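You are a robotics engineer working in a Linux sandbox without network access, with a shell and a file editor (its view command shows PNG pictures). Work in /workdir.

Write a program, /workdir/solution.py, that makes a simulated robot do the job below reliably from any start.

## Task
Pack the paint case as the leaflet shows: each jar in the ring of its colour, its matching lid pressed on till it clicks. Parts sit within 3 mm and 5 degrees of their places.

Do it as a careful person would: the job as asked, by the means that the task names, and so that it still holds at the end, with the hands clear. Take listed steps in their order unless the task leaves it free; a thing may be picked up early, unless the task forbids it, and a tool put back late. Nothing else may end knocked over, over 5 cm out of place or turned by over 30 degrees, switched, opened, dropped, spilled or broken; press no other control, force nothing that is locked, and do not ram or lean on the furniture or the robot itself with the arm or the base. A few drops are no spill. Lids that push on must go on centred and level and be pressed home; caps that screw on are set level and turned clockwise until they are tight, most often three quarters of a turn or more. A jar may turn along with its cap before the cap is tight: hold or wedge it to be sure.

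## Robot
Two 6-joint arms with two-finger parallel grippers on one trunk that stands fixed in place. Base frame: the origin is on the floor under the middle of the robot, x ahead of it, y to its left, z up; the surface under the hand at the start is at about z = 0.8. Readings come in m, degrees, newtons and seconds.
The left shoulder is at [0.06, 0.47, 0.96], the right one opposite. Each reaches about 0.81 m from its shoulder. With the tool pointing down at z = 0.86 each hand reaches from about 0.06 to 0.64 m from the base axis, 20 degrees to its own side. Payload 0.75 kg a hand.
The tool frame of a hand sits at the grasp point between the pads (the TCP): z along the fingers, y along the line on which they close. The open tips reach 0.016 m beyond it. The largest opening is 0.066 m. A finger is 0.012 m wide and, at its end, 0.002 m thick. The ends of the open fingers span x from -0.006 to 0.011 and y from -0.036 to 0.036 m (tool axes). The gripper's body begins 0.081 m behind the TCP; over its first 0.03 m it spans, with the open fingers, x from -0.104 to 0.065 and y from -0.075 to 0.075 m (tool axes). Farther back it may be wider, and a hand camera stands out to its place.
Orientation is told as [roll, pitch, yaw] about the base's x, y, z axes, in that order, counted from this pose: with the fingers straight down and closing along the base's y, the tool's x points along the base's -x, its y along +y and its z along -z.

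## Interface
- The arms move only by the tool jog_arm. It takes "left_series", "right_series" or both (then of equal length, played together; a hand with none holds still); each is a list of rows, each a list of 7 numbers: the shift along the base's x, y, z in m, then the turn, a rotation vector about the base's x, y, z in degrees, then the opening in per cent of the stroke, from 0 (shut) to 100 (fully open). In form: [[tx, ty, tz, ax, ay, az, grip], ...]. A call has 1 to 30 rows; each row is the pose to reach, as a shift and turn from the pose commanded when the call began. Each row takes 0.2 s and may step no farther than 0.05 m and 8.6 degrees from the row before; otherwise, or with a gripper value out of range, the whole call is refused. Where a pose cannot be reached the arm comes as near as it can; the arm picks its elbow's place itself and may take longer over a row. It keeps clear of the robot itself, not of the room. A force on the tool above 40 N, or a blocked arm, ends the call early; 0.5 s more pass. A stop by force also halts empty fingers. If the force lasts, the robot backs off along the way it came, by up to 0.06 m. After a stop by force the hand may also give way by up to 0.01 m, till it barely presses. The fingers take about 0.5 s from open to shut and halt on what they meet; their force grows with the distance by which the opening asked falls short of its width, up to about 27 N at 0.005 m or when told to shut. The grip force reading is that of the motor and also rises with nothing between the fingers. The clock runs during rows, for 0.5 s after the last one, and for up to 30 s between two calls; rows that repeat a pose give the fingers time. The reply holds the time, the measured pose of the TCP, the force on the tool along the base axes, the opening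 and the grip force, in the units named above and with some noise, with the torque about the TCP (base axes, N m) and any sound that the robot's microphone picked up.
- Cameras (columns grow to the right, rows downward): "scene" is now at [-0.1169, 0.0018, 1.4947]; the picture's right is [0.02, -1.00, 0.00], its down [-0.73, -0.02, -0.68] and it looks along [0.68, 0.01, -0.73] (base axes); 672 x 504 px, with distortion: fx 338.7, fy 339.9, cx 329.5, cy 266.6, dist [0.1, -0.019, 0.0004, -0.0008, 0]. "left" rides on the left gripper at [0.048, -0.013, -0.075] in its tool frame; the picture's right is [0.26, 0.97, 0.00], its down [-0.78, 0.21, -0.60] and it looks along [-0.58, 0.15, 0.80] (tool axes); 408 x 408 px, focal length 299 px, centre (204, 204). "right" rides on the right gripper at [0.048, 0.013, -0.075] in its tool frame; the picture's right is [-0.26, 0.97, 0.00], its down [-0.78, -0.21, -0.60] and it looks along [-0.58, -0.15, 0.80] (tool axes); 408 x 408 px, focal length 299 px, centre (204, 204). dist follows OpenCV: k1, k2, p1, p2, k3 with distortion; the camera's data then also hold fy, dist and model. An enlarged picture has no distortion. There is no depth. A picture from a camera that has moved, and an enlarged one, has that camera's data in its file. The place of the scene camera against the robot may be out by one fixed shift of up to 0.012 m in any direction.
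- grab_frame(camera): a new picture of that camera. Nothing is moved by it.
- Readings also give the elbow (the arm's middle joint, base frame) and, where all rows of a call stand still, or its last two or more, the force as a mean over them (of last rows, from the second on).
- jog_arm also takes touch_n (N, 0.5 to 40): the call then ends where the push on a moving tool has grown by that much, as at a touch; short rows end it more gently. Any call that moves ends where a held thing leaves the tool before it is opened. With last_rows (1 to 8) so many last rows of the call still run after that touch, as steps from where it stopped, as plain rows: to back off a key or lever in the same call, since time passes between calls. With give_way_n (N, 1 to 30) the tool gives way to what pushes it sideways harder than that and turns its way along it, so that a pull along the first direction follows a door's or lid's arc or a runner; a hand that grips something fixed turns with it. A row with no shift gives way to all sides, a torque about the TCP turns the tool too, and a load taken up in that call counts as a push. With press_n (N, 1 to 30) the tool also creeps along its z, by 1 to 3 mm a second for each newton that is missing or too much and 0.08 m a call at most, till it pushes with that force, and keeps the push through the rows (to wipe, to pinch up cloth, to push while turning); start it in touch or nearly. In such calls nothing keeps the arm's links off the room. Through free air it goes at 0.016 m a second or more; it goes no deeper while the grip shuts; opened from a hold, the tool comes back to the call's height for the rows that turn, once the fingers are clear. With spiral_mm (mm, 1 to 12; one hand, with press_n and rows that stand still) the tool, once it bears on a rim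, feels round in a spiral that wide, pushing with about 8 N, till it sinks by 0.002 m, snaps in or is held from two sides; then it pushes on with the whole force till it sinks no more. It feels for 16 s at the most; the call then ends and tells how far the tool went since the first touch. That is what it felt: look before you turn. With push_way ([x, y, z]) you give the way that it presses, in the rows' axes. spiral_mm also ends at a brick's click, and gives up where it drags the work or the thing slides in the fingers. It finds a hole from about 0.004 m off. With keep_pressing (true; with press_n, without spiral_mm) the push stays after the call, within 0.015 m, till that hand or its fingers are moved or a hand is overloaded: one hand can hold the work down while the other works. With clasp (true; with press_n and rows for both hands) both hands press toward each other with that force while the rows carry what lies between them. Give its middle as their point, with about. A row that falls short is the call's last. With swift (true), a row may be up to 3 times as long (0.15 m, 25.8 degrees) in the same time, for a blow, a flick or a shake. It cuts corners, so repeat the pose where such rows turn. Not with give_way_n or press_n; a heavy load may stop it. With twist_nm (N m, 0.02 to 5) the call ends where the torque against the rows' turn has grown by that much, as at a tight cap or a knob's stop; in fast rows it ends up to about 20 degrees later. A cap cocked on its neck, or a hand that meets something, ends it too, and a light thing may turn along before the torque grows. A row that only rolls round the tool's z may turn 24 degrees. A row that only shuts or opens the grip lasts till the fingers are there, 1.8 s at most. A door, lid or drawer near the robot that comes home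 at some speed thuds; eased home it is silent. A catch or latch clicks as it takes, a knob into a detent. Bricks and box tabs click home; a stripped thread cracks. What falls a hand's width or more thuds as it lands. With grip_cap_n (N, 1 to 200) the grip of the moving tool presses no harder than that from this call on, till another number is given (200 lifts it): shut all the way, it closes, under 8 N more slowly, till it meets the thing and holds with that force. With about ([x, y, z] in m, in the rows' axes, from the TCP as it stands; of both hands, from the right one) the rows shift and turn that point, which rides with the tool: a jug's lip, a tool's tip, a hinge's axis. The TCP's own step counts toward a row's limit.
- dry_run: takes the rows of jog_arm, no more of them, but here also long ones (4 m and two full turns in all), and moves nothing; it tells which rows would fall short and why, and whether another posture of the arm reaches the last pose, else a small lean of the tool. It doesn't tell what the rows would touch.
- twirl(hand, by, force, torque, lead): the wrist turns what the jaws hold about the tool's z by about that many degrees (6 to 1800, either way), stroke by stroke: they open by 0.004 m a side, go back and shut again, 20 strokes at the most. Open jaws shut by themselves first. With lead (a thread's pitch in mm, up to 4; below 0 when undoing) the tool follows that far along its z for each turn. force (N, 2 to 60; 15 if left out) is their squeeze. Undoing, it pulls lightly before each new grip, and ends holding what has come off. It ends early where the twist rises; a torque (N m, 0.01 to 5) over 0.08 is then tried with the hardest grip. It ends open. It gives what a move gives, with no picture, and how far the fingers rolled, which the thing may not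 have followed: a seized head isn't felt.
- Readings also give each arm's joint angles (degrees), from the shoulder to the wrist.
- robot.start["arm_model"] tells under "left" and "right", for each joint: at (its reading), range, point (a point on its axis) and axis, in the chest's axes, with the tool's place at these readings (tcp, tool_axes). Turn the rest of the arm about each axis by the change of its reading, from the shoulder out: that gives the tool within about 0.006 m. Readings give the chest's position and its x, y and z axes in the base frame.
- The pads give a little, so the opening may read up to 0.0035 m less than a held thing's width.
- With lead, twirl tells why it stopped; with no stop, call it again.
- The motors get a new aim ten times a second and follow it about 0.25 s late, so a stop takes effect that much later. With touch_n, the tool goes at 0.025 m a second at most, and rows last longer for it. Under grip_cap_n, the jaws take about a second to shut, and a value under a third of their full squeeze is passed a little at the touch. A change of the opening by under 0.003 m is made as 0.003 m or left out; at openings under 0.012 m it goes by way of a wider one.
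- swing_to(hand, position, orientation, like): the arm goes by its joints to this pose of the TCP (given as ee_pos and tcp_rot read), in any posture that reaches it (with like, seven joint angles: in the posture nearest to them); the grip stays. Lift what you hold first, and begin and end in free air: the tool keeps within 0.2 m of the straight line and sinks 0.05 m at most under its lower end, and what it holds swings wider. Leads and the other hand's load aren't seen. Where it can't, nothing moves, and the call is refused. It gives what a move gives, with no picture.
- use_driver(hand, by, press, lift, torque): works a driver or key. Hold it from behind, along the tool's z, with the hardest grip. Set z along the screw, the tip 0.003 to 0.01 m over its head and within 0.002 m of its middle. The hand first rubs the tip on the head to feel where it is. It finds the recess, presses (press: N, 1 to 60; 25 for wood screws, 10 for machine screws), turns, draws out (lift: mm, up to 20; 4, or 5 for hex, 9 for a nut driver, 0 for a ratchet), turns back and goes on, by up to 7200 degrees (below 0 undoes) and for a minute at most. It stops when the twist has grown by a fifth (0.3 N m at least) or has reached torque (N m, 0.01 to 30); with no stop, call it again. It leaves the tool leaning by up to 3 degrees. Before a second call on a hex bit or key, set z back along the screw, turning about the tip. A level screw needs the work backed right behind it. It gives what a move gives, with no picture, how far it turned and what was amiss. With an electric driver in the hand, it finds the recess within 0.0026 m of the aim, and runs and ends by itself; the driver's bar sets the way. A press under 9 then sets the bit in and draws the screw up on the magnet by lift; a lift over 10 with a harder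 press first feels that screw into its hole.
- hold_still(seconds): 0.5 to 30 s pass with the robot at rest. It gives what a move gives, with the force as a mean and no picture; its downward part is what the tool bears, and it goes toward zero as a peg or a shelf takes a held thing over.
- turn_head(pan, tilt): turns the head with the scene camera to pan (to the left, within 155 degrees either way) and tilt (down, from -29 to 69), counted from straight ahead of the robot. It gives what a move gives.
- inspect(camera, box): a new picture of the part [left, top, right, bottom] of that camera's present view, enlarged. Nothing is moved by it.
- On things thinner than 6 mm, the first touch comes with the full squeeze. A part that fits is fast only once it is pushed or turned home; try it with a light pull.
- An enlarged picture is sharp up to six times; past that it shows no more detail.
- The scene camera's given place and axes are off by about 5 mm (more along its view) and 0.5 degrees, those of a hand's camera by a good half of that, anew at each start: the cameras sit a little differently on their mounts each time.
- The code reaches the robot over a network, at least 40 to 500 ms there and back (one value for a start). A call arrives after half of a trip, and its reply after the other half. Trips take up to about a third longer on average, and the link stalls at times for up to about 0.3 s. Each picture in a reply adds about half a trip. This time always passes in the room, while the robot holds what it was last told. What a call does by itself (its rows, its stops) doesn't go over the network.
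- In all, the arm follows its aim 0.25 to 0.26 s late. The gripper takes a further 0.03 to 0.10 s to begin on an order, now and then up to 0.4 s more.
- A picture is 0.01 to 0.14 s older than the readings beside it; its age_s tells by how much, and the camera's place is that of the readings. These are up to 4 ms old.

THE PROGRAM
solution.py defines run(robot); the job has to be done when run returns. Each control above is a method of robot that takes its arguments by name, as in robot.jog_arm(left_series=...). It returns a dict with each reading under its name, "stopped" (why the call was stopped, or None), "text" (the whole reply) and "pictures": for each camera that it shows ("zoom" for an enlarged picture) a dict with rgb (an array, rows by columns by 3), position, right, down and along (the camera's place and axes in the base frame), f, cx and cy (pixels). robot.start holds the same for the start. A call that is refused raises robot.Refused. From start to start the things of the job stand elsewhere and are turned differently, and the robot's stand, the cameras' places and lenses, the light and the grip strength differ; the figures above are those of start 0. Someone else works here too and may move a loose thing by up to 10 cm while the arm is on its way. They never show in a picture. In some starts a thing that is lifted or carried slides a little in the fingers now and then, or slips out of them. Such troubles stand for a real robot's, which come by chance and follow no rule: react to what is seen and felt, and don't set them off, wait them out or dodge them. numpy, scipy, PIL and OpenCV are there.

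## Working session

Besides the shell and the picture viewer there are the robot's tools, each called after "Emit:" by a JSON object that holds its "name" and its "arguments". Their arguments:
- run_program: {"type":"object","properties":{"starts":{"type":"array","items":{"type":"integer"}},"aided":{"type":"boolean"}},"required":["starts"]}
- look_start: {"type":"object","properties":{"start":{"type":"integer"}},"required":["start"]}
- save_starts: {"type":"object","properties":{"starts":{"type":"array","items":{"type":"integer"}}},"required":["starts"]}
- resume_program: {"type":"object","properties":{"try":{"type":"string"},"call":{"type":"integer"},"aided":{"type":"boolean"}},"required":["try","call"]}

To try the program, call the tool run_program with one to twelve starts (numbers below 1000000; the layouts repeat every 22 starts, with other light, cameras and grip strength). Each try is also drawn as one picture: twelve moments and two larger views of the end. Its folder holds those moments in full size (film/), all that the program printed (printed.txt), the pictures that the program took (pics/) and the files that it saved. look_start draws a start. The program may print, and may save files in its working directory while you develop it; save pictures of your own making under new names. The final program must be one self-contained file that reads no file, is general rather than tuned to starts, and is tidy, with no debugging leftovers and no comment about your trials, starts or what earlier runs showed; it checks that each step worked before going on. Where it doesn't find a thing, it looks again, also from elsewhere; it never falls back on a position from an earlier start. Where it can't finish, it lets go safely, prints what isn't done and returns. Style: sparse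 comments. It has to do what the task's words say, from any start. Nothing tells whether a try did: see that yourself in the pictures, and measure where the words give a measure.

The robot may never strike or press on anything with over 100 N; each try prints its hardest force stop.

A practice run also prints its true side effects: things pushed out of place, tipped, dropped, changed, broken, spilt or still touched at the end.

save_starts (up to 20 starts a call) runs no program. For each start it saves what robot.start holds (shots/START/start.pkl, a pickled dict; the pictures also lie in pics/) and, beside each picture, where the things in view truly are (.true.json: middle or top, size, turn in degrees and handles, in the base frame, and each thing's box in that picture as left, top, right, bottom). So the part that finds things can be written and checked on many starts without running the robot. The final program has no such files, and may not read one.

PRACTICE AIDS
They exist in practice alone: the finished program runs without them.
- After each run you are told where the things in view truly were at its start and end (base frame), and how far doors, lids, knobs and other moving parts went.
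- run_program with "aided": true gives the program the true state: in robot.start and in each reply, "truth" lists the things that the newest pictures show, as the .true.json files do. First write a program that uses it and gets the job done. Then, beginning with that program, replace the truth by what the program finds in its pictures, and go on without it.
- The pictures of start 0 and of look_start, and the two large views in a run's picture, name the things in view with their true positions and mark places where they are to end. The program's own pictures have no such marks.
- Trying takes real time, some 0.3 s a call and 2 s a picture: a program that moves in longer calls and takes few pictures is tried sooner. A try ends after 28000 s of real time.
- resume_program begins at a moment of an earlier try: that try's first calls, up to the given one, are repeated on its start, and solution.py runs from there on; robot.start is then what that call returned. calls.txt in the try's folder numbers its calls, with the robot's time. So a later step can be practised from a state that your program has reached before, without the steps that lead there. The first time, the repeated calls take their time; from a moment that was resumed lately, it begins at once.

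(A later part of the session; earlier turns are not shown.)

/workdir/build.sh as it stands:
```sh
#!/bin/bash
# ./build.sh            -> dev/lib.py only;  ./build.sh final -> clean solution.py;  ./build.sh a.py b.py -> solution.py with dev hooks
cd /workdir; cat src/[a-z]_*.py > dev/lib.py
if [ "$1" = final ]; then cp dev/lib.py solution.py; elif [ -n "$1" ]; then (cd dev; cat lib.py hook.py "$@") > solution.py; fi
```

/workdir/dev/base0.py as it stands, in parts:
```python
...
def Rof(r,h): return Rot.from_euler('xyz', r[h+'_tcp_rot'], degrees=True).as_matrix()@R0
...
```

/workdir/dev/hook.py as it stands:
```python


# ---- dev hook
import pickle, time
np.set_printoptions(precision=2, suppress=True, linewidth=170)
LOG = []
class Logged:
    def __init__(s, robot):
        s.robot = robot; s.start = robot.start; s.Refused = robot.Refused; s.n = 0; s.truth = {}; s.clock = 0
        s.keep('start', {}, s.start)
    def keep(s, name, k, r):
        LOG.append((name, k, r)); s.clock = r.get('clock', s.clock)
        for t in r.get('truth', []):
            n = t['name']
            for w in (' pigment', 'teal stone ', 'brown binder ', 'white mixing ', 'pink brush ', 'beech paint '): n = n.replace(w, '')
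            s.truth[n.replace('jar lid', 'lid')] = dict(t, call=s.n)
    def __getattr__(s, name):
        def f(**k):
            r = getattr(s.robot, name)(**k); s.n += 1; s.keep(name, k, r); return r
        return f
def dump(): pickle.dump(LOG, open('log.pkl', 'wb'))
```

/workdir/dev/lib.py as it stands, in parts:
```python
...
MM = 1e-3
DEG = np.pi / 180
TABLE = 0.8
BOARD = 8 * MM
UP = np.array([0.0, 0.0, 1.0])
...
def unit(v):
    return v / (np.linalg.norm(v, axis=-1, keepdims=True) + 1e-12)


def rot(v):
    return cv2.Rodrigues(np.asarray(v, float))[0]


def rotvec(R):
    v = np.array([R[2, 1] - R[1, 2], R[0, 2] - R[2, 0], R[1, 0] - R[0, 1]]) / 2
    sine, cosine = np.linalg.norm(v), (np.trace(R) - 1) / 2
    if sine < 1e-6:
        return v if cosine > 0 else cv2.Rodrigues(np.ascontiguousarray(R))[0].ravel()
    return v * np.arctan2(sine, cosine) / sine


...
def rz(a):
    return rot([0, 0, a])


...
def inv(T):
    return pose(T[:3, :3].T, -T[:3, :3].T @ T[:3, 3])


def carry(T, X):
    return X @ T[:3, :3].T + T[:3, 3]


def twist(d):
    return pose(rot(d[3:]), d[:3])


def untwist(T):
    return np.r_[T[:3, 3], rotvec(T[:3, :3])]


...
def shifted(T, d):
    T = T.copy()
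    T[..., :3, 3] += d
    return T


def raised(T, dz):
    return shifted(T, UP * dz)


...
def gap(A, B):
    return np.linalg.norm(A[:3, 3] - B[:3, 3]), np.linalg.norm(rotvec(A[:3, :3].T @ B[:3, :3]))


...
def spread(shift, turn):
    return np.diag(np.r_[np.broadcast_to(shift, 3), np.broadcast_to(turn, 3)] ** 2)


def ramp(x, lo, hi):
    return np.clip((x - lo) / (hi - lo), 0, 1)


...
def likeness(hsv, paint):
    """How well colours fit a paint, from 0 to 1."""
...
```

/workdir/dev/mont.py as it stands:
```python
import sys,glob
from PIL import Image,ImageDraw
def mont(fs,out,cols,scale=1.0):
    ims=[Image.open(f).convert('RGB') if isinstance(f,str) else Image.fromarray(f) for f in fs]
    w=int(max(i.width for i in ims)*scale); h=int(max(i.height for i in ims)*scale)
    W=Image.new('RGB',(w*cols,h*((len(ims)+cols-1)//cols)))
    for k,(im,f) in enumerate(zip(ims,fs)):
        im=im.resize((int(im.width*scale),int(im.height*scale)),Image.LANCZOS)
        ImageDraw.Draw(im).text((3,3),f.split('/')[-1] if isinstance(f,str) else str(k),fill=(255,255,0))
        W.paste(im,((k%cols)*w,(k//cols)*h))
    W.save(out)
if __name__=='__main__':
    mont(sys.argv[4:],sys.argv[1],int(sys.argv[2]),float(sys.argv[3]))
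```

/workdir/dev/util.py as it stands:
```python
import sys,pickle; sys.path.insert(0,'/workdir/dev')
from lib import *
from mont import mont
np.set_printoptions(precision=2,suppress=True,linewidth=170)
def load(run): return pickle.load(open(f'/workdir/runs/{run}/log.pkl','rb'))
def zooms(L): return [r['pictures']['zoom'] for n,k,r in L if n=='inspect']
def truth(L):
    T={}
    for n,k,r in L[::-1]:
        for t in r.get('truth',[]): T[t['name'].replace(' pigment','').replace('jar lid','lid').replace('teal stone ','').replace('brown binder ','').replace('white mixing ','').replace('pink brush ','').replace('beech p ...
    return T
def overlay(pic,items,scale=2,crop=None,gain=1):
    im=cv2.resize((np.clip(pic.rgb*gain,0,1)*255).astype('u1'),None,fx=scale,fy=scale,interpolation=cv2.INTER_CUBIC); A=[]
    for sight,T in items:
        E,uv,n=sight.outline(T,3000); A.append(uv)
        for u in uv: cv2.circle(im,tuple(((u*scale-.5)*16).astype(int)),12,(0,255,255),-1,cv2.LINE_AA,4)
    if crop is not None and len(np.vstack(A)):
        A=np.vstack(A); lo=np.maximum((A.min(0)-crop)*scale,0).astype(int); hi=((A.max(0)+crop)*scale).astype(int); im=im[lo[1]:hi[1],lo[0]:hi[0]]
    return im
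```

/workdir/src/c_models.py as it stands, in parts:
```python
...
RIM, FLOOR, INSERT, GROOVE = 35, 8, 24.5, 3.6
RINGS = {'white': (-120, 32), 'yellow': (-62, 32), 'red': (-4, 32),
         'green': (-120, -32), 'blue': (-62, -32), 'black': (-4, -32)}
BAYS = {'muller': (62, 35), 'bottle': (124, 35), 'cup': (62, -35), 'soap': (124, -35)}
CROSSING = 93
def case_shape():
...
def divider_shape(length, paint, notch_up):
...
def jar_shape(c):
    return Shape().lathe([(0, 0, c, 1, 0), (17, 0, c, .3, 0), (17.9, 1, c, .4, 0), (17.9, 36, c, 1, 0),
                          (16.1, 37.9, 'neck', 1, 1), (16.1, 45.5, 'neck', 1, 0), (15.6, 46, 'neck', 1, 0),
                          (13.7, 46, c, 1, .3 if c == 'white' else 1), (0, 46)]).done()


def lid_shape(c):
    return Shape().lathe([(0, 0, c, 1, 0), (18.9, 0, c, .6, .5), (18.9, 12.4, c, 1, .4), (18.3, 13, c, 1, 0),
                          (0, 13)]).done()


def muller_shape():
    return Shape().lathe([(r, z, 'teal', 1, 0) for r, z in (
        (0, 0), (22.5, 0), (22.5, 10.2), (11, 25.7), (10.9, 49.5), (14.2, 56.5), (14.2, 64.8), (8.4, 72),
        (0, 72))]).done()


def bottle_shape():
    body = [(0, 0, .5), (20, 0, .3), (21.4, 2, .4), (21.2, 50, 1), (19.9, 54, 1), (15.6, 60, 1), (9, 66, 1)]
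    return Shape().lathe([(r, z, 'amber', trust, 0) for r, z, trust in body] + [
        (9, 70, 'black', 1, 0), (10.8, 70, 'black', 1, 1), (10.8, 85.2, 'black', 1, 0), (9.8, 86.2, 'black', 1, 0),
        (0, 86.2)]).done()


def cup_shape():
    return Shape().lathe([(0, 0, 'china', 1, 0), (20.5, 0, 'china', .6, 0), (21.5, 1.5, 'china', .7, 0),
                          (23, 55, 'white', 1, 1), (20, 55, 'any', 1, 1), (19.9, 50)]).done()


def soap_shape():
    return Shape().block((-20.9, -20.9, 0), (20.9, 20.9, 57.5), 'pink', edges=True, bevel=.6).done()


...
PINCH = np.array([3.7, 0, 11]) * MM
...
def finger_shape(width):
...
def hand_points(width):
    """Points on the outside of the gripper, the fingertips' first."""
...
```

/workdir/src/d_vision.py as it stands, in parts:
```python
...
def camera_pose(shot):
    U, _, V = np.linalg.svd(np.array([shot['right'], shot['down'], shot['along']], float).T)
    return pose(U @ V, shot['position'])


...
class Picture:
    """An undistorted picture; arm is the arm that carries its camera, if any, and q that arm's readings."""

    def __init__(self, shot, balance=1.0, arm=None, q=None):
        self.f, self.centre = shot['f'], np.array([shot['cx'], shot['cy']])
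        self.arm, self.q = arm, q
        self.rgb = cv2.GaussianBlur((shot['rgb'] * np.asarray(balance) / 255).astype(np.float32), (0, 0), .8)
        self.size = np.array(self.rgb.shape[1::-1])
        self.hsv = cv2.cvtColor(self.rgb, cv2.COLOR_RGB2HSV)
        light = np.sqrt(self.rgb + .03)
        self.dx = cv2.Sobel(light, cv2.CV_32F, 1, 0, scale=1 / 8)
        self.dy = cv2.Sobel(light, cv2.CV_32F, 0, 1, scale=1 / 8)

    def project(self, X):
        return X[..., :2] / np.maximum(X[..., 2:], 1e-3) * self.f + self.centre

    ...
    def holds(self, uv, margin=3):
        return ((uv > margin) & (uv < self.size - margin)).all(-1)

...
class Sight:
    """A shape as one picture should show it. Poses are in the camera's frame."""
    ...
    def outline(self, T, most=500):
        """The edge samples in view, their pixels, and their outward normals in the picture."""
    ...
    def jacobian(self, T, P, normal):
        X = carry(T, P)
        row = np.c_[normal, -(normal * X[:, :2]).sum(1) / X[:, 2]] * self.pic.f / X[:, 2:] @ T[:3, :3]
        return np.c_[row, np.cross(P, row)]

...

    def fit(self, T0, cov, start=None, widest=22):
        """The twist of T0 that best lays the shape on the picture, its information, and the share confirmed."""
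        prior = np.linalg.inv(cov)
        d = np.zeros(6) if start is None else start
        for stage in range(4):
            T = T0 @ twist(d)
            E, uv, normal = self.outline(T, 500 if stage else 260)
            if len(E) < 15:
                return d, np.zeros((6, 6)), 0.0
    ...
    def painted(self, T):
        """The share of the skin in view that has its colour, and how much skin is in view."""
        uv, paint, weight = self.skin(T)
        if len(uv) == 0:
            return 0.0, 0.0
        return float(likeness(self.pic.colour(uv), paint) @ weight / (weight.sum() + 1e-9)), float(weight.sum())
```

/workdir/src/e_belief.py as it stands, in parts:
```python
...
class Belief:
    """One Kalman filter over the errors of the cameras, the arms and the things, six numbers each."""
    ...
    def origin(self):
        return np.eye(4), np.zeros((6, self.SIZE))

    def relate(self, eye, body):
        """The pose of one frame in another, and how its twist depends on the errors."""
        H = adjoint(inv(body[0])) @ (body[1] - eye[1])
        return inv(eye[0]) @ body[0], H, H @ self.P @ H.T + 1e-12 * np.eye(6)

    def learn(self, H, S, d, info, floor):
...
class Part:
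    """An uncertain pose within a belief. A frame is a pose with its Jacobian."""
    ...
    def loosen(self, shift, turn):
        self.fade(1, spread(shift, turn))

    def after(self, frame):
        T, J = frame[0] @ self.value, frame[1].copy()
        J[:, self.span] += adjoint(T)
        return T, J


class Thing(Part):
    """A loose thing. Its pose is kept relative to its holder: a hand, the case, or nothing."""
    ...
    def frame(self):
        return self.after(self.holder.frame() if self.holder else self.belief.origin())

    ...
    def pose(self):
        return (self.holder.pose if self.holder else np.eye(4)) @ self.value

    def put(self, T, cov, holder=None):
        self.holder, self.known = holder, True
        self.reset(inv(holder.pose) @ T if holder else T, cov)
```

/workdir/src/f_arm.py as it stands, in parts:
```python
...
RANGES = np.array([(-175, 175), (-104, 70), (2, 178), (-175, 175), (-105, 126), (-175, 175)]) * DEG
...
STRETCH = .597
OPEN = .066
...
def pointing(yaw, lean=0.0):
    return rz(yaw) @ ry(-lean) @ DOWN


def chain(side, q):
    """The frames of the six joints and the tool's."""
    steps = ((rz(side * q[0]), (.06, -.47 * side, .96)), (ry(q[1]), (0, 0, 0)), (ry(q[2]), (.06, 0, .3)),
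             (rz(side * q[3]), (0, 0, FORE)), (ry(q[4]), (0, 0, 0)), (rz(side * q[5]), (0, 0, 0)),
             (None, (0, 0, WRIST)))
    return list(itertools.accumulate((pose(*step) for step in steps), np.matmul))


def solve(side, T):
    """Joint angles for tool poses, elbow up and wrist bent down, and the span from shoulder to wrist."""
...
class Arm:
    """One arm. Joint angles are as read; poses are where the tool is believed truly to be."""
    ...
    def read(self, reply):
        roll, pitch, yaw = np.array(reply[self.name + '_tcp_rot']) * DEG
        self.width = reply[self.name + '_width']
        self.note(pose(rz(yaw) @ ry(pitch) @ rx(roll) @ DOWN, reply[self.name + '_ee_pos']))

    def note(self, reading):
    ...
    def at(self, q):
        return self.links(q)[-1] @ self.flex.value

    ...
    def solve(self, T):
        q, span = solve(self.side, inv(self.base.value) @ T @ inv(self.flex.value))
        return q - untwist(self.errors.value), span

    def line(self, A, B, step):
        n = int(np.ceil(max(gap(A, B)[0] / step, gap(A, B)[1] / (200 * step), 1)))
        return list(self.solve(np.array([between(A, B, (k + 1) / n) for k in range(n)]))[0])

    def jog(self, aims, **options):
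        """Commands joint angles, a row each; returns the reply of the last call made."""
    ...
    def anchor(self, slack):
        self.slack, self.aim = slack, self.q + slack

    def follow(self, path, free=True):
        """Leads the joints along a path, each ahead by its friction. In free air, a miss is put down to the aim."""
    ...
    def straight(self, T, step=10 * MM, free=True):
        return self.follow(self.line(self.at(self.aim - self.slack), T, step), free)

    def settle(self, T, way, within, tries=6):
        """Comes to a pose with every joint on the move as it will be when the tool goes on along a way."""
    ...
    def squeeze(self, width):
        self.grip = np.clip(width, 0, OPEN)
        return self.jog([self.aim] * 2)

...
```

```bash
cd /workdir/dev && cat > t8.py <<'E'
from util import *
from base0 import Rof
L=load(sys.argv[1]); h=sys.argv[2]; s=-1 if h=='left' else 1
rd=lambda r: pose(Rof(r,h),r[h+'_ee_pos'])
C=rd(L[0][2]); last=solve(s,C)[0]; t0=0
for i,(n,k,r) in enumerate(L):
    if h+'_series' in k:
        row=np.array(k[h+'_series'][-1]); C=pose(rot(row[3:6]*DEG)@C[:3,:3],C[:3,3]+row[:3]); qc=solve(s,C)[0]; q=solve(s,rd(r))[0]
        if int(sys.argv[3])<=i<int(sys.argv[4]): print(i,len(k[h+'_series']),round(r['clock']-t0,1),'dcmd',(qc-last)/DEG,'cmd-read',(qc-q)/DEG,(C[:3,3]-rd(r)[:3,3])*1e3,np.array(r[h+'_wrist_force']))
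        last=qc
    t0=r.get('clock',t0)
E
python3 t8.py 011_start121 left 1 37
```

```text
1 8 2.2 dcmd [-33.36  -4.97  31.18   0.17 -26.13 -33.21] cmd-read [-0.2   0.8   0.54 -0.35 -0.91 -0.14] [ 0.45  2.41 -7.89] [ 1.6 -0.3  4.3]
2 4 1.5 dcmd [ 2.98 -3.    3.05  3.04  2.98  2.88] cmd-read [ 0.3  -0.36  0.41 -0.41 -0.49  0.16] [-0.63 -0.27  0.16] [10.2 -4.7 -1.2]
3 5 1.7 dcmd [-5.96  6.01 -6.11 -6.1  -5.95 -5.75] cmd-read [-0.11  0.77 -0.83 -0.93 -0.47  0.1 ] [ 6.52  2.02 -1.21] [-8.5  2.1 -0.2]
4 5 1.6 dcmd [ 5.96 -6.01  6.11  6.1   5.95  5.75] cmd-read [ 0.28 -0.27 -0.11 -0.4   0.25  0.27] [-0.33 -0.37  2.16] [11.9 -3.8 -2.3]
5 5 1.7 dcmd [-5.96  6.01 -6.11 -6.1  -5.95 -5.75] cmd-read [ 0.13  0.91 -1.   -0.94 -0.42  0.34] [ 6.82  0.22 -1.31] [-9.1  2.8  0. ]
6 5 1.7 dcmd [ 5.96 -6.01  6.11  6.1   5.95  5.75] cmd-read [ 0.31 -0.36  0.11 -0.23 -0.05  0.23] [-0.73 -0.97  1.66] [12.  -4.2 -1.5]
7 5 1.7 dcmd [-5.96  6.01 -6.11 -6.1  -5.95 -5.75] cmd-read [ 0.2   1.1  -0.79 -0.85 -0.83  0.69] [ 6.72 -0.58 -3.61] [-9.6  2.8 -1.1]
8 7 2.0 dcmd [ 3.95 -2.75  2.44  2.37  2.53  4.18] cmd-read [ 0.43  1.21 -0.28 -0.55 -0.29  0.64] [ 1.38 -1.68 -6.7 ] [1.4 0.7 5.5]
9 6 1.9 dcmd [-0.22  0.11 -0.11 -0.06  0.44 -0.4 ] cmd-read [ 0.36  0.94 -0.19 -0.37 -0.27  0.7 ] [ 0.99 -1.62 -5.32] [ 2.3 -0.5  4. ]
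10 6 1.9 dcmd [-0.34 -0.07  0.03  0.17 -0.12 -0.21] cmd-read [ 0.44  0.92 -0.29 -0.61 -0.18  0.68] [ 1.31 -1.49 -4.73] [ 2.3 -0.8  4.4]
11 6 1.9 dcmd [ 0.42 -0.41  0.29 -0.24  0.09 -0.08] cmd-read [ 0.5   0.87  0.33 -0.4  -0.82  0.65] [-0.14 -2.1  -7.36] [1.4 0.6 5.2]
12 6 1.8 dcmd [ 0.06 -0.15  1.02  0.2  -0.93  0.39] cmd-read [ 0.52  0.94 -0.21 -0.58 -0.18  0.45] [ 0.65 -1.87 -5.16] [1.8 0.3 4.8]
13 6 1.9 dcmd [-0.02  0.28 -1.03 -0.17  0.91  0.14] cmd-read [ 0.25  0.85  0.07 -0.3  -0.26  0.16] [-0.22 -0.66 -6.02] [ 2.5 -0.4  4.5]
14 6 1.9 dcmd [-0.55 -0.    0.13  0.28 -0.01 -0.96] cmd-read [ 0.45  0.83  0.24 -0.57 -0.53  1.06] [-0.3  -1.13 -6.64] [ 1.8 -0.7  5.3]
15 6 1.9 dcmd [ 0.4   0.2  -0.24 -0.28 -0.07  1.11] cmd-read [ 0.26  0.8   0.18 -0.41 -0.6   0.51] [ 0.45 -0.58 -6.21] [1.1 0.2 4.4]
16 2 1.0 dcmd [-0.7   0.57  0.79  0.17 -1.52 -0.95] cmd-read [ 0.01  0.8   0.29 -0.51 -0.67  0.11] [ 0.63  1.43 -6.65] [ 1.2 -1.   5. ]
17 6 1.9 dcmd [ 0.75  1.83  2.19 -0.53 -3.99  0.04] cmd-read [ 0.44  0.94 -0.04 -1.04 -0.46  0.86] [ 0.83 -0.04 -6.03] [ 2.4 -0.5  5.2]
18 8 2.4 dcmd [-0.51 -3.94 -3.98 -0.09  5.97  1.02] cmd-read [ 0.1  -0.54 -0.54 -0.81 -0.21  0.81] [4.35 0.6  6.3 ] [ 1.  -0.8 -7.9]
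19 8 2.3 dcmd [ 21.94  29.44 -42.14   0.71  -0.52 -19.45] cmd-read [ 0.27 -0.18  0.12 -0.89 -0.81  0.59] [ 1.89 -1.38  1.73] [-12.7  10.   -2.6]
20 4 1.5 dcmd [ 3.01 -2.98  2.89  2.98  3.11  2.99] cmd-read [ 0.43 -1.46  0.21 -0.78 -0.09  0.76] [-0.94 -1.28 12.94] [ 10.4 -12.   -2.1]
21 5 1.6 dcmd [-6.03  5.96 -5.79 -5.96 -6.22 -5.97] cmd-read [ 0.43  0.26 -0.7  -1.3  -0.48  0.7 ] [ 3.16 -3.04  2.3 ] [-12.1   8.9  -0.2]
22 5 1.7 dcmd [ 6.03 -5.96  5.79  5.96  6.22  5.97] cmd-read [ 0.32 -1.15 -0.18 -0.78  0.09  0.77] [ 0.36 -1.18 12.04] [ 12.  -11.1  -2.1]
23 5 1.7 dcmd [-6.03  5.96 -5.79 -5.96 -6.22 -5.97] cmd-read [ 0.07  0.19 -0.56 -0.97 -0.84  0.32] [ 5.36 -1.24  2.5 ] [-13.9  10.1   0.4]
24 5 1.6 dcmd [ 6.03 -5.96  5.79  5.96  6.22  5.97] cmd-read [ 0.59 -1.24  0.01 -0.93 -0.02  1.08] [-1.34 -2.38 11.84] [ 14.9 -13.2  -1. ]
25 5 1.8 dcmd [-6.03  5.96 -5.79 -5.96 -6.22 -5.97] cmd-read [ 0.5   0.18 -0.24 -1.46 -0.96  0.95] [ 2.86 -3.04  0.8 ] [-12.7  10.7   0.2]
26 7 2.0 dcmd [ 3.65 -3.58  3.33  2.17  2.75  3.76] cmd-read [ 0.62  0.34 -0.49 -0.86 -0.23  0.76] [-0.28 -4.36 -0.17] [-3.2  3.2  1.4]
27 6 1.9 dcmd [-0.24 -0.22 -0.36 -0.2   0.49  0.37] cmd-read [ 0.36  0.11  0.38 -0.97 -0.56  0.79] [-0.11 -0.61 -2.85] [ 1.1 -1.2  5.3]
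28 6 1.9 dcmd [-0.28 -0.31  1.07  0.3  -0.47 -0.38] cmd-read [ 0.47  0.27 -0.03 -1.41 -0.31  0.99] [ 0.63 -0.88 -2.17] [ 2.3 -2.   5.1]
29 6 1.9 dcmd [-0.03  0.38 -0.88 -0.39  0.51  0.01] cmd-read [ 0.39  0.33 -0.1  -1.19 -0.1   0.9 ] [ 0.4  -0.49 -2.54] [ 2.6 -0.8  4.9]
30 6 1.9 dcmd [ 0.03 -0.13  0.17  0.18  0.16  0.06] cmd-read [ 0.59  0.4  -0.7  -1.46  0.12  1.2 ] [ 0.95 -2.41  0.16] [ 5.  -4.3  3.4]
31 6 1.9 dcmd [ 0.14  0.66 -1.75 -0.25  0.8   0.21] cmd-read [ 0.42 -0.01  0.27 -1.12 -0.43  0.98] [-0.1  -0.74 -1.09] [ 2.9 -1.7  3.6]
32 6 1.9 dcmd [-0.33 -0.77  1.81  0.79 -1.06 -0.75] cmd-read [ 0.32  0.28  0.05 -0.66 -0.21  0.39] [-0.43 -1.09 -2.87] [ 2.  -0.8  4.8]
33 6 1.8 dcmd [-0.04 -0.16  0.26  0.04  0.2  -0.15] cmd-read [ 0.14  0.2   0.17 -0.66 -0.35  0.41] [ 0.76  0.28 -2.68] [ 2.1 -1.2  4.3]
34 3 1.4 dcmd [-0.67  0.21  1.17 -0.07 -1.47  0.24] cmd-read [ 0.03  0.14  0.22 -0.74 -0.54  0.72] [ 1.94  1.07 -2.22] [ 1.9 -2.   4.2]
35 6 1.8 dcmd [ 0.88  0.89  2.65 -0.25 -3.74  0.37] cmd-read [ 0.31  0.4  -0.26 -0.99 -0.22  0.7 ] [ 1.09 -1.06 -2.24] [ 3.  -1.9  4.8]
36 8 2.3 dcmd [-0.71 -2.46 -5.15 -0.13  5.7  -0.81] cmd-read [ 0.3  -1.72 -0.46 -1.15 -0.01  0.78] [ 2.3  -1.08 20.19] [ 0.5 -1.2 -5.9]
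```

```bash
cd /workdir/dev && cat > t9.py <<'E'
from util import *
from base0 import Rof
L=load('011_start121'); h='left'; s=-1
rd=lambda r: pose(Rof(r,h),r[h+'_ee_pos'])
qj=lambda r: np.delete(r[h+'_joint angles'],2)*DEG
D=np.array([(solve(s,rd(r))[0]-qj(r))/DEG for n,k,r in L]); print('ik-joint',D.mean(0),D.std(0))
D=np.array([untwist(inv(chain(s,qj(r))[-1])@rd(r))*np.r_[[1e3]*3,[1/DEG]*3] for n,k,r in L]); print('fk-pose',D.mean(0),D.std(0))
print('still',np.array([np.r_[np.array(r['right_ee_pos'])*1e3,r['right_tcp_rot'],r['right_joint angles']] for n,k,r in L[8:36]]).std(0))
print(np.array([np.r_[np.array(r['right_ee_pos'])*1e3,r['right_tcp_rot'],r['right_joint angles']] for n,k,r in L[8:36:4]]))
C=rd(L[0][2])
for i,(n,k,r) in enumerate(L[:34]):
    if h+'_series' in k:
        row=np.array(k[h+'_series'][-1]); C=pose(rot(row[3:6]*DEG)@C[:3,:3],C[:3,3]+row[:3]); qc=solve(s,C)[0]
        if 8<=i<16 or i>25: print(i,(qc-qj(r))/DEG, np.array(r[h+'_wrist_force']), np.array(r[h+'_torque']))
print(L[9][2]['text'])
E
python3 t9.py
```

```text
ik-joint [-0.02 -0.09  0.13  0.01 -0.07  0.03] [0.04 0.05 0.05 0.04 0.05 0.06]
fk-pose [ 0.31  0.03  0.06  0.01 -0.03 -0.04] [0.23 0.25 0.34 0.04 0.06 0.06]
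still [0.07 0.04 0.14 0.   0.04 0.   0.   0.04 0.   0.04 0.05 0.05 0.  ]
[[ 338.3  -99.6 1016.3   -0.8    0.5    0.1   53.1   21.8    0.    68.2    0.    91.    52.9]
 [ 338.4  -99.6 1016.4   -0.8    0.6    0.1   53.1   21.8    0.    68.2    0.    91.    52.9]
 [ 338.4  -99.5 1016.3   -0.8    0.6    0.1   53.1   21.9    0.    68.1    0.    91.    52.9]
 [ 338.5  -99.5 1016.3   -0.8    0.6    0.1   53.1   21.9    0.    68.1    0.    91.    52.9]
 [ 338.5  -99.5 1016.2   -0.8    0.6    0.1   53.1   21.9    0.    68.1    0.    91.    52.9]
 [ 338.5  -99.5 1016.1   -0.8    0.6    0.1   53.1   21.9    0.    68.1    0.1   91.1   52.9]
 [ 338.5  -99.5 1016.    -0.8    0.7    0.1   53.1   21.9    0.    68.1    0.1   91.1   52.9]]
8 [ 0.46  1.11 -0.18 -0.48 -0.43  0.64] [1.4 0.7 5.5] [ 0.17  0.24 -0.06]
9 [ 0.34  0.83  0.01 -0.44 -0.4   0.74] [ 2.3 -0.5  4. ] [ 0.14  0.26 -0.03]
10 [ 0.4   0.86 -0.16 -0.57 -0.22  0.74] [ 2.3 -0.8  4.4] [ 0.17  0.22 -0.03]
11 [ 0.52  0.85  0.43 -0.41 -0.83  0.65] [1.4 0.6 5.2] [0.15 0.24 0.02]
12 [ 0.48  0.9  -0.15 -0.51 -0.27  0.44] [1.8 0.3 4.8] [ 0.14  0.22 -0.02]
13 [ 0.26  0.78  0.23 -0.28 -0.36  0.28] [ 2.5 -0.4  4.5] [ 0.16  0.22 -0.05]
14 [ 0.41  0.78  0.26 -0.59 -0.57  1.12] [ 1.8 -0.7  5.3] [ 0.15  0.26 -0.04]
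15 [ 0.32  0.78  0.32 -0.48 -0.65  0.53] [1.1 0.2 4.4] [0.19 0.26 0.01]
26 [ 0.63  0.18 -0.28 -0.81 -0.37  0.77] [-3.2  3.2  1.4] [ 0.03 -0.07 -0.04]
27 [ 0.3  -0.05  0.56 -1.02 -0.68  0.74] [ 1.1 -1.2  5.3] [0.1 0.3 0. ]
28 [ 0.52  0.14  0.13 -1.41 -0.45  1.07] [ 2.3 -2.   5.1] [ 0.08  0.29 -0.04]
29 [ 0.38  0.12  0.14 -1.11 -0.24  0.88] [ 2.6 -0.8  4.9] [0.08 0.3  0.  ]
30 [ 0.61  0.3  -0.49 -1.43  0.02  1.23] [ 5.  -4.3  3.4] [0.11 0.23 0.02]
31 [ 0.36 -0.15  0.46 -1.08 -0.58  0.95] [ 2.9 -1.7  3.6] [ 0.11  0.3  -0.02]
32 [ 0.32  0.18  0.17 -0.69 -0.34  0.4 ] [ 2.  -0.8  4.8] [0.24 0.17 0.01]
33 [ 0.18  0.12  0.33 -0.64 -0.44  0.45] [ 2.1 -1.2  4.3] [ 0.23  0.16 -0.02]
clock: 16.0
left_ee_pos: [0.4205, 0.3494, 0.929]
left_tcp_rot: [0.2, 0.1, -0.2]
left_wrist_force: [2.3, -0.5, 4.0]
left_torque: [0.14, 0.26, -0.03]
left_width: 0.0659
left_grip_force: 0.2
left_joint angles: [18.6, 8.9, 0.0, 104.3, -0.1, 67.0, 18.4]
left_elbow: [0.16, 0.436, 1.2471]
right_ee_pos: [0.3383, -0.0996, 1.0164]
right_tcp_rot: [-0.8, 0.6, 0.1]
right_wrist_force: [-2.3, -1.7, -1.3]
right_torque: [0.04, -0.1, 0.04]
right_width: 0.0659
right_grip_force: 0.1
right_joint angles: [53.1, 21.8, 0.0, 68.2, 0.0, 91.0, 52.9]
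right_elbow: [0.1602, -0.3371, 1.2161]
left joints allow a turn about the tool's z of: [190.0, -150.0]
chest position: [-0.0, -0.0001, 0.9601]
chest axes: [[1.0, 0.0, 0.0], [0.0, 1.0, 0.0], [0.0, 0.0, 1.0]]
head pan, tilt: [-1.0, 55.3]
```

```bash
cd /workdir && python3 - <<'E'
s=open('src/d_vision.py').read()
s=s.replace('''    """An undistorted picture; arm is the arm that carries its camera, if any, and q that arm's readings."""

    def __init__(self, shot, balance=1.0, arm=None, q=None):
        self.f, self.centre = shot['f'], np.array([shot['cx'], shot['cy']])
        self.arm, self.q = arm, q
''','''    """An undistorted picture; arm is the arm that carries its camera, if any."""

    def __init__(self, shot, balance=1.0, arm=None):
        self.f, self.centre, self.arm = shot['f'], np.array([shot['cx'], shot['cy']]), arm
''')
s=s.replace('''    def fit(self, T0, cov, start=None, widest=22):''','''    def doubt(self, T, cov):
        """How many pixels the shape may lie from where it is expected."""
        P = np.repeat(self.shape.cloud[::40], 2, 0)
        P = P[self.pic.holds(self.pic.project(carry(T, P)), -60) & (carry(T, P)[:, 2] > .02)]
        J = self.jacobian(T, P, np.tile(np.eye(2), (len(P) // 2, 1)))
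        return np.sqrt(np.percentile(np.einsum('ni,ij,nj->n', J, cov, J), 80)) if len(P) else 0.0

    def hunt(self, T0, cov):
        """A rough twist of T0 that lays the shape on its colours."""
        rng, pic, S = np.random.default_rng(0), self.pic, self.shape.patches
        S = S[(S[:, 3:6] * unit(inv(T0)[:3, 3] - S[:, :3])).sum(1) > .2]
        S = S[rng.permutation(len(S))[:300]]
        paints, index = np.unique(S[:, 6].astype(int), return_inverse=True)
        maps = [likeness(pic.hsv[::2, ::2], paint) for paint in paints]
        maps = [m - np.sqrt(m.mean()) * .5 for m in maps]
        root, doubt = np.linalg.cholesky(cov).T, self.doubt(T0, cov)
        steps = rng.standard_normal((3000, 6)) @ root * 1.3
        for scale in (.4, .25, .15, .08, .04, 0):
            blurred = np.array([cv2.GaussianBlur(m, (0, 0), .7 + doubt * scale / 3) for m in maps])
            uv = pic.project(carry(T0, S[:, :3] + steps[:, None, :3] + np.cross(steps[:, None, 3:], S[:, :3])))
            ij = np.clip(uv.astype(int), 0, pic.size - 1) // 2
            score = (blurred[index, ij[..., 1], ij[..., 0]] * pic.holds(uv)) @ S[:, 7] / S[:, 7].sum()
            score -= .001 * ((steps @ np.linalg.inv(root)) ** 2).sum(1)
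            best = steps[np.argsort(-score)[:20]]
            steps = np.repeat(best, 40, 0) + rng.standard_normal((800, 6)) @ root * scale
        return best[0]

    def fit(self, T0, cov, start=None, widest=22):''')
open('src/d_vision.py','w').write(s)
E
cat > src/h_plan.py <<'E'


# ---------------------------------------------------------------- planning

NEVER = 1e3
LEANS = np.array([0] + [sign * a for a in (8, 16, 24, 32, 40, 48, 56, 70, 80, 90, 100, 112) for sign in (1, -1)]) * DEG


class Terrain:
    """The heights of what stands on the table, widened by three margins."""
    CELL, CORNER, CELLS = 2 * MM, np.array([0, -.9]), np.array([480, 900])

    def __init__(self, clouds):
        z = np.zeros(self.CELLS, np.float32)
        for X in clouds:
            np.maximum.at(z, self.cell(X), X[:, 2])
        self.tight, self.wide, self.far = (
            cv2.dilate(z, cv2.getStructuringElement(cv2.MORPH_ELLIPSE if n > 3 else cv2.MORPH_RECT, (n, n)))
            for n in (3, 9, 25))

    def cell(self, X):
        return tuple(np.moveaxis(np.clip(((X[..., :2] - self.CORNER) / self.CELL).astype(int), 0, self.CELLS - 1), -1, 0))

    def cost(self, T, width, ground):
        """How badly the gripper crowds things at these poses."""
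        P = hand_points(width)
        X = P @ T[:, :3, :3].transpose(0, 2, 1) + T[:, None, :3, 3]
        cell, z, body = self.cell(X), X[..., 2], P[:, 2] < -.065
        hard = np.where(body, self.wide[cell] + 3 * MM, self.tight[cell]) - z
        soft = np.where(body, self.far[cell] + 12 * MM, self.wide[cell] + 2 * MM) - z
        low = (ground + np.where(body, 12 * MM, 1 * MM) - z).max(1)
        return (ramp(soft.max(1), 0, 10 * MM) * 1.5 + ramp(low, -1.5 * MM, 0) * .3 + (low > 0) * NEVER
                + (hard.max(1) > 0) * (6 + 1000 * hard.max(1)))


def strain(arm, T):
    """How awkward these tool poses are for an arm."""
    q, span = arm.solve(T)
    inside = ((q > RANGES[:, 0] + 5 * DEG) & (q < RANGES[:, 1] - 5 * DEG)).all(-1)
    ok = inside & (span < STRETCH - .002) & (span > .22) & (q[..., 4] > 10 * DEG) & (abs(q[..., 3]) < 130 * DEG)
    lean = np.arccos(np.clip(-T[..., 2, 2], -1, 1))
    return (NEVER * ~ok + 1.5 * ramp(span, .545, STRETCH) ** 2 + 2 * ramp(q[..., 4], 35 * DEG, 10 * DEG) ** 2
            + .3 * (q[..., 5] / np.pi) ** 2 + (q[..., 5] / np.pi) ** 8 + .4 * (lean / (30 * DEG)) ** 2)


def backed(T, distance):
    return shifted(T, -T[..., :3, 2] * distance)


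def spins(thing):
    n = thing.turns or 36
    return np.array([pose(rz(2 * np.pi * k / n)) for k in range(n)])


class Grasp:
    """A way to hold a thing, but for a turn about the thing's axis."""

    def __init__(self, along, height, width, penalty, lean):
        R = pointing(0, lean)
        self.tool = pose(R, np.array([along, 0, height]) * MM - R @ PINCH)
        self.width, self.lean = width * MM, lean
        self.cost = penalty + .3 * min(abs(lean) / (30 * DEG), 2) ** 2


def ease(arm, T, width, terrain, ground):
    """The cost of bringing the gripper to each of these poses."""
    cost = np.maximum(strain(arm, T), strain(arm, raised(backed(T, 25 * MM), 20 * MM)) - .5)
    ok = np.flatnonzero(cost < NEVER)
    if len(ok):
        cost[ok] += terrain.cost(T[ok], width, ground)
    return cost


def rate(arm, thing, B, margin, terrain, ground):
    """For each grasp of a thing that rests at B: the least cost over its spins, and the tool's pose for it."""
    costs, tools = [], []
    for grasp in thing.grips:
        T = B @ spins(thing) @ grasp.tool
        cost = ease(arm, T, min(grasp.width + 2 * margin, OPEN), terrain, ground) + 3 * T[:, 2, 1] ** 2
        costs.append(cost.min())
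        tools.append(T[cost.argmin()])
    return np.array(costs), tools
E
cat > src/i_cell.py <<'E'


# ---------------------------------------------------------------- looking and moving

def grasps(*rows):
    return [Grasp(*row, lean) for row in rows for lean in LEANS]


class Cell:
    """The robot and what it knows of the table."""

    def __init__(self, robot):
        self.robot, self.belief = robot, Belief()
        self.arms = [Arm(robot, name, self.belief) for name in ('left', 'right')]
        self.head = Part(self.belief, np.eye(4), spread(8 * MM, .4 * DEG))
        self.overview, self.balance = None, {'scene': 1.0, 'left': 1.0, 'right': 1.0}
        self.things = {}
        self.case = self.add('case', case_shape())
        for name, length, paint in (('pale divider', 125, 'birch'), ('dark divider', 141, 'walnut')):
            self.add(name, divider_shape(length, paint, paint == 'birch'),
                     grasps((-22, 28, 6, 0), (22, 28, 6, .1), (-32, 28, 6, .2), (32, 28, 6, .3)), 2)
        self.add('muller', muller_shape(), grasps((0, 58, 28.4, 0)))
        self.add('bottle', bottle_shape(), grasps((0, 76, 21.6, 0), (0, 40, 42.6, 1)))
        self.add('cup', cup_shape(), grasps((0, 48, 45.6, 0), (0, 32, 45, .5)))
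        self.add('soap', soap_shape(), grasps((0, 48, 42, 0), (0, 32, 42, .5)), 4)
        for colour in RINGS:
            self.add(colour + ' jar', jar_shape(colour), grasps((0, 27, 36, 0), (0, 31, 36, .3)))
            self.add(colour + ' lid', lid_shape(colour), grasps((0, 6.5, 38, 0), (0, 8, 38, .2), (0, 9.5, 38, .6)))

    def add(self, name, *details):
        self.things[name] = Thing(self.belief, name, *details)
        return self.things[name]

    def known(self, but=None):
        return [t for t in self.things.values() if t.known and t is not but]

    def terrain(self, but=None):
        return Terrain([carry(t.pose, t.shape.cloud) for t in self.known(but) if t.holder not in self.arms])

    def eye(self, pic):
        return pic.arm.mount.after(pic.arm.frame()) if pic.arm else self.head.after(self.belief.origin())

    def hand_picture(self, arm):
        shot = self.robot.grab_frame(camera=arm.name)['pictures'][arm.name]
        arm.note(camera_pose(shot) @ inv(arm.given_mount))
        return Picture(shot, self.balance[arm.name], arm)

    def pixel(self, X):
        """Where points lie in the scene camera's whole, distorted picture."""
        view, X = self.overview, carry(inv(self.head.value), np.atleast_2d(X))
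        K = np.array([[view['f'], 0, view['cx']], [0, view.get('fy', view['f']), view['cy']], [0, 0, 1]])
        return cv2.projectPoints(X, np.zeros(3), np.zeros(3), K, np.array(view.get('dist', [0.0] * 5)))[0][:, 0]

    def zoom(self, X):
        uv, size = self.pixel(X), np.array(self.overview['rgb'].shape[1::-1])
        half = size / 2 * np.clip((np.ptp(uv, axis=0) / size).max(), 1 / 6, 1)
        middle = np.clip((uv.min(0) + uv.max(0)) / 2, half, size - half)
        return self.robot.inspect(camera='scene', box=np.r_[middle - half, middle + half].tolist())['pictures']['zoom']

    def scene_picture(self, point, reach):
        shot = self.zoom(point + reach * np.r_[np.eye(3)[:2] * [.7, 1, 0], -np.eye(3)[:2] * [.7, 1, 0]])
        return Picture(shot, self.balance['scene'])

    def sight(self, pic, thing, T, hands):
        back = inv(self.eye(pic)[0])
        screens = [(shape, back @ S, slack) for shape, S, slack in hands]
        centre = carry(T, thing.shape.middle)
        for other in self.known(thing):
            S = back @ other.pose
            X = carry(S, other.shape.middle)
            aside = np.linalg.norm(X - centre * np.clip(X @ centre / (centre @ centre), 0, 1))
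            if aside < thing.shape.radius + other.shape.radius:
                near = other is self.case or other.holder is thing or thing.holder is other.holder is self.case
                screens.append((other.shape, S, .3 * MM if near else -.7 * MM))
        return Sight(pic, thing.shape, back[:3, 2], screens)

    def observe(self, pic, *things):
        """Refines things in a picture. For each: True if it is there, False if not, None if it is out of sight."""
        verdicts = []
        for thing in things:
            T, H, S = self.belief.relate(self.eye(pic), thing.frame())
            sight = self.sight(pic, thing, T, [s for arm in self.arms for s in arm.screens()])
            if sight.outline(T)[0][:, 11].sum() < 8:
                verdicts.append(None)
                continue
            doubt = sight.doubt(T, S)
            d, info, share = sight.fit(T, S, sight.hunt(T, S) if doubt > 12 else None)
            if doubt > 3:
                d, info, share = sight.fit(T, S, d, widest=4)
            there = share > .3 and sight.painted(T @ twist(d))[0] > .3
            if there:
                self.belief.learn(H, S, d, info, spread(.12 * MM, .12 * MM / thing.shape.radius))
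            trace(self, pic, thing, sight, T, d, S, share, there)
            verdicts.append(there)
        return verdicts

    def calibrate(self, pic):
        """Finds where a hand's camera sits from the open fingers in its picture."""
        arm = pic.arm
        T, H, S = self.belief.relate(self.eye(pic), arm.frame())
        sight = Sight(pic, finger_shape(arm.width), self.eye(pic)[0][2, :3])
        d, info, share = sight.fit(T, S, sight.fit(T, S)[0], widest=4)
        if share > .4:
            self.belief.learn(H, S, d, info, spread(.3 * MM, .1 * DEG))

    def travel(self, arm, T):
        """Takes the hand over everything to a pose."""
        A, terrain = arm.pose, self.terrain()
        P = hand_points(max(arm.width, arm.grip))
        if arm.load:
            P = np.vstack([P, carry(arm.load.value, arm.load.shape.cloud[::3])])
        for rise in np.arange(0, .2, .015):
            z = min(A[2, 3], T[2, 3]) + rise
            A2, T2 = raised(A, max(z - A[2, 3], 0)), raised(T, max(z - T[2, 3], 0))
            qa, qb = arm.solve(A2)[0], arm.solve(T2)[0]
            n = int(np.ceil(max(gap(A2, T2)[0] / .028, abs(qb - qa).max() / (6 * DEG)))) + 2
            s = np.arange(1, n + 1) / n
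            across = [qa + (qb - qa) * k for k in s - .1 * np.sin(2 * np.pi * s)]
            X = np.array([carry(arm.at(q), P) for q in [qa] + across])
            if (np.maximum(terrain.far[terrain.cell(X)], TABLE + .03) + 14 * MM < X[..., 2]).all():
                break
        up = arm.line(A, A2, .02) if A2[2, 3] > A[2, 3] else []
        down = arm.line(T2, T, .015) if T2[2, 3] > T[2, 3] else []
        arm.follow(up + across + down)

    def park(self, arm):
        home = pose(pointing(0), (.3, -.5 * arm.side, 1.12))
        if gap(arm.pose, home)[0] > .05:
            self.travel(arm, home)
E
cat >> dev/hook.py <<'E'
VERB = [1]; SAVE = [0]
def trace(cell, pic, thing, sight, T, d, S, share, there):
    R = cell.robot; T2 = T @ twist(d)
    if VERB[0] > 1 or (VERB[0] and not there):
        print(f'   [{R.n}] {pic.arm.name if pic.arm else "scene"} {thing.name} share {share:.2f} paint {sight.painted(T2)[0]:.2f} d', d[:3] * 1e3, d[3:] / DEG, f'mah {np.sqrt(d @ np.linalg.solve(S, d)):.1f}', '' if there else 'LOST')
    if SAVE[0]:
        k = 2 if pic.arm else 1
        if not hasattr(pic, 'dbg'): pic.dbg = cv2.resize((np.clip(pic.rgb, 0, 1) ** .7 * 255).astype('u1'), None, fx=k, fy=k, interpolation=cv2.INTER_CUBIC)[..., ::-1].copy(); pic.n = R.n
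        for u in sight.outline(T2, 1500)[1]: cv2.circle(pic.dbg, tuple(((u * k - .5) * 16).astype(int)), 11, (255, 255, 0) if there else (0, 0, 255), -1, cv2.LINE_AA, 4)
        cv2.imwrite(f'ov_{pic.n:04d}.jpg', pic.dbg)
def err(A, B):
    "A relative to B: world shift mm, world turn deg"
    return np.r_[(A[:3, 3] - B[:3, 3]) * 1e3, rotvec(A[:3, :3] @ B[:3, :3].T) / DEG]
def true_pose(R, name):
    t = R.truth[name]; return pose(rz(t['yaw'] * DEG), [*t['centre'][:2], t['foot_top_z'][0]])
def cheat(cell):
    R = cell.robot
    for arm in cell.arms: cell.calibrate(Picture(R.start['pictures'][arm.name], 1.0, arm)); arm.straight(pose(pointing(0), (.3, -.5 * arm.side, 1.12)), .04)
    R.turn_head(pan=0, tilt=50); cell.overview = R.grab_frame(camera='scene')['pictures']['scene']; cell.head.value = camera_pose(cell.overview)
    for n, t in R.truth.items():
        cell.things[n].put(true_pose(R, n), spread([1e-3, 1e-3, .3e-3], [.002, .002, .01]))
    print(cell.observe(cell.scene_picture(cell.case.pose[:3, 3], .19), cell.case))
    for arm in cell.arms:
        c = cell.case.pose[:3, 3]
        for dy, yaw in ((.1, 0), (.05, 40)):
            cell.travel(arm, pose(pointing(arm.side * (20 + yaw) * DEG, 15 * DEG), (c[0] - .02, c[1] + .05 - arm.side * dy, .98)))
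            cell.observe(cell.hand_picture(arm), cell.case)
        print(arm.name, 'offsets', untwist(arm.errors.value) / DEG); cell.park(arm)
def goal_of(cell, thing):
    n = thing.name; c = cell.case.pose
    if n == 'pale divider': return c @ pose(None, np.array([CROSSING, 0, FLOOR]) * MM)
    if n == 'dark divider': return c @ pose(rz(np.pi / 2), np.array([CROSSING, 0, FLOOR]) * MM)
    if n in BAYS: return c @ pose(None, np.r_[BAYS[n], FLOOR] * MM)
    return c @ pose(None, np.r_[RINGS[n.split()[0]], FLOOR + (36 if 'lid' in n else 0)] * MM)
def pick(cell, arm, thing):
    ter = cell.terrain(thing); a, Ts = rate(arm, thing, thing.pose, 7 * MM, ter, TABLE + BOARD); b, _ = rate(arm, thing, goal_of(cell, thing), 3 * MM, ter, TABLE + BOARD)
    k = np.argmin(a + b + [g.cost for g in thing.grips]); g = thing.grips[k]; G = inv(thing.pose) @ Ts[k]
    print('pick', thing.name, 'cost', a[k].round(2), b[k].round(2), 'lean', g.lean / DEG, 'call', cell.robot.n)
    arm.grip = OPEN; cell.travel(arm, backed(thing.pose @ G, 65 * MM)); thing.loosen([.002, .002, 0], 0); cell.observe(cell.hand_picture(arm), thing)
    arm.grip = min(OPEN, g.width + 16 * MM); T = thing.pose @ G; arm.straight(backed(T, 30 * MM)); cell.observe(cell.hand_picture(arm), thing)
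    T = thing.pose @ G; arm.straight(backed(T, 4 * MM), 6 * MM); arm.straight(T, 2 * MM); print(' at grasp', err(arm.pose, T))
    r = arm.squeeze(g.width - 10 * MM); print(' width', arm.width, r[arm.name + '_grip_force'], err(arm.pose, T))
    thing.put(thing.pose, spread(1.2 * MM, 2 * DEG), arm); arm.load = thing
    arm.straight(raised(arm.pose, 45 * MM), 6 * MM); cell.observe(cell.hand_picture(arm), thing); print(' in hand', err(inv(thing.value), G))
def tool_for(cell, arm, thing):
    B = goal_of(cell, thing); T = B @ spins(thing) @ inv(thing.value); c = ease(arm, T, arm.width + 6 * MM, cell.terrain(thing), TABLE + BOARD)
    sp = spins(thing)[c.argmin()]
    return lambda: goal_of(cell, thing) @ sp
def both(cell, arm, thing, *others):
    thing.loosen(.2 * MM, .3 * DEG); cell.case.loosen([.0002, .0002, 0], [0, 0, .001])
    cell.observe(cell.hand_picture(arm), cell.case, *others, thing); cell.observe(cell.scene_picture(thing.pose[:3, 3], .1), cell.case, *others, thing)
def release(cell, arm, thing):
    thing.put(thing.pose, spread(1 * MM, 1.5 * DEG), cell.case); arm.load = None; arm.squeeze(arm.width + 10 * MM); arm.straight(raised(arm.pose, 50 * MM), 8 * MM)
    cell.observe(cell.hand_picture(arm), cell.case, thing); cell.observe(cell.scene_picture(thing.pose[:3, 3], .1), cell.case, thing)
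    print(' final', thing.name, err(thing.pose, goal_of(cell, thing)), cell.robot.truth.get(thing.name))
def brief(r, arm): return (r['stopped'], r[arm.name + '_wrist_force'], [l for l in r['text'].split('\n') if not l.startswith(('left', 'right', 'chest', 'head', 'clock'))])
E
cat > dev/x2.py <<'E'
def run(robot):
    R=Logged(robot); cell=Cell(R); VERB[0]=2; SAVE[0]=1
    try:
        cheat(cell); arm=cell.arms[0]
        for colour in ('yellow',):
            thing=cell.things[colour+' jar']; pick(cell,arm,thing); goal=tool_for(cell,arm,thing); T=lambda h: raised(goal(),h*MM)@inv(thing.value)
            cell.travel(arm,T(32)); both(cell,arm,thing); arm.straight(T(21),4*MM); both(cell,arm,thing)
            for k in range(8):
                arm.settle(T(19),-UP,lambda W:True); e0=err(thing.pose,goal())
                r=arm.straight(T(11),2*MM,free=False); e=err(thing.pose,goal()); print(' peck',R.n,e0,e,brief(r,arm))
                if e[2]<14: 
                    both(cell,arm,thing); print('  seen',err(thing.pose,goal()))
                arm.straight(T(23),4*MM,free=False); arm.anchor(arm.slack)
            for off in ((2,0,0),(0,-2.5,0)):
                arm.settle(shifted(T(19),np.array(off)*MM),-UP,lambda W:True); print(' before spiral',err(thing.pose,goal()))
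                r=arm.jog([arm.aim]*2,press_n=10,spiral_mm=4,push_way=[0,0,-1]); arm.anchor(0*arm.slack); print(' spiral',R.n,R.clock,err(thing.pose,goal()),brief(r,arm))
                both(cell,arm,thing); print('  seen',err(thing.pose,goal()))
                if off[0]: arm.straight(T(23),4*MM)
            release(cell,arm,thing)
    finally: dump()
E
./build.sh x2.py; cat > dev/tr.py <<'E'
import sys,json
for k in map(int,sys.argv[1:]):
    print(k,[(t['name'].replace(' pigment','').replace('jar lid','lid'),t['centre'][:2],t.get('tilt')) for t in json.load(open(f'/workdir/shots/{k}/pics/000_scene.true.json')) if t.get('tilt',0)>2 or 'case' in t['name']])
E
ls shots/1/pics; python3 dev/tr.py 1 5 8 9 10 2>&1 | tail -5
```

```text
000_left.json
000_left.png
000_left.true.json
000_right.json
000_right.png
000_right.true.json
000_scene.json
000_scene.png
000_scene.true.json
Traceback (most recent call last):
  File "/workdir/dev/tr.py", line 3, in <module>
    print(k,[(t['name'].replace(' pigment','').replace('jar lid','lid'),t['centre'][:2],t.get('tilt')) for t in json.load(open(f'/workdir/shots/{k}/pics/000_scene.true.json')) if t.get('tilt',0)>2 or 'case' in t['name']])
                                                                                                                                                                                   ^^^^^
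AttributeError: 'str' object has no attribute 'get'
```

```bash
cd /workdir && cat > dev/tr.py <<'E'
import sys,json
for k in map(int,sys.argv[1:]):
    J=json.load(open(f'/workdir/shots/{k}/pics/000_scene.true.json')); J=[v for v in J.values() if isinstance(v,list)][0]
    print(k,'; '.join(f"{t['name'].replace(' pigment','').replace('jar lid','lid').split(' ',0)[0]} {t['centre'][0]:.2f},{t['centre'][1]:.2f} t{t.get('tilt')}" for t in J if t.get('tilt',0)>2 or 'case' in t['name']).replace('beech paint ','').replace('white mixing ','').replace('pink brush ','').replace('teal stone ',''))
E
python3 dev/tr.py $(seq 0 21)
```

```text
0 case 0.47,-0.00 t0; green jar 0.60,0.26 t57; muller 0.52,-0.45 t18; white lid 0.40,0.50 t18
1 case 0.42,0.06 t0; green jar 0.54,0.27 t17; muller 0.51,-0.40 t17
2 case 0.36,-0.05 t0; cup 0.24,-0.31 t90; white lid 0.30,0.45 t25
3 case 0.48,0.05 t0; yellow jar 0.61,0.36 t90; black jar 0.61,0.45 t90; cup 0.36,-0.36 t16; soap 0.35,-0.27 t17
4 case 0.52,-0.08 t0; white lid 0.43,0.41 t24
5 case 0.45,0.06 t0; red jar 0.54,0.55 t18; white lid 0.32,0.54 t16
6 case 0.38,0.01 t0; red jar 0.46,0.51 t17; green jar 0.49,0.42 t17; white lid 0.26,0.45 t23
7 case 0.41,0.05 t0; green jar 0.51,0.28 t90; muller 0.39,-0.40 t19; white lid 0.27,0.54 t16
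8 case 0.38,0.01 t0
9 case 0.36,-0.04 t0
10 case 0.40,-0.04 t0
11 case 0.44,0.01 t0; red jar 0.61,0.43 t90; cup 0.40,-0.49 t88; white lid 0.41,0.50 t17; yellow lid 0.36,0.28 t19
12 case 0.40,-0.04 t0; yellow lid 0.27,0.29 t20
13 case 0.46,-0.05 t0; yellow jar 0.62,0.30 t90; green jar 0.61,0.20 t90; muller 0.53,-0.50 t19; cup 0.35,-0.46 t17; soap 0.35,-0.28 t13; white lid 0.39,0.45 t21
14 case 0.37,-0.14 t0
15 case 0.53,0.06 t0; muller 0.54,-0.40 t16
16 case 0.34,-0.08 t0; red jar 0.50,0.39 t51; cup 0.25,-0.34 t15; white lid 0.27,0.37 t22
17 case 0.41,0.06 t0; green jar 0.50,0.27 t90; yellow lid 0.26,0.37 t22
18 case 0.38,-0.01 t0; soap 0.27,-0.30 t16; yellow lid 0.26,0.31 t16; red lid 0.38,0.20 t25
19 case 0.53,-0.10 t0; black jar 0.61,0.32 t90; yellow lid 0.36,0.20 t23
20 case 0.35,-0.10 t0
21 case 0.40,0.06 t0; soap 0.25,-0.35 t18; white lid 0.33,0.55 t20
```

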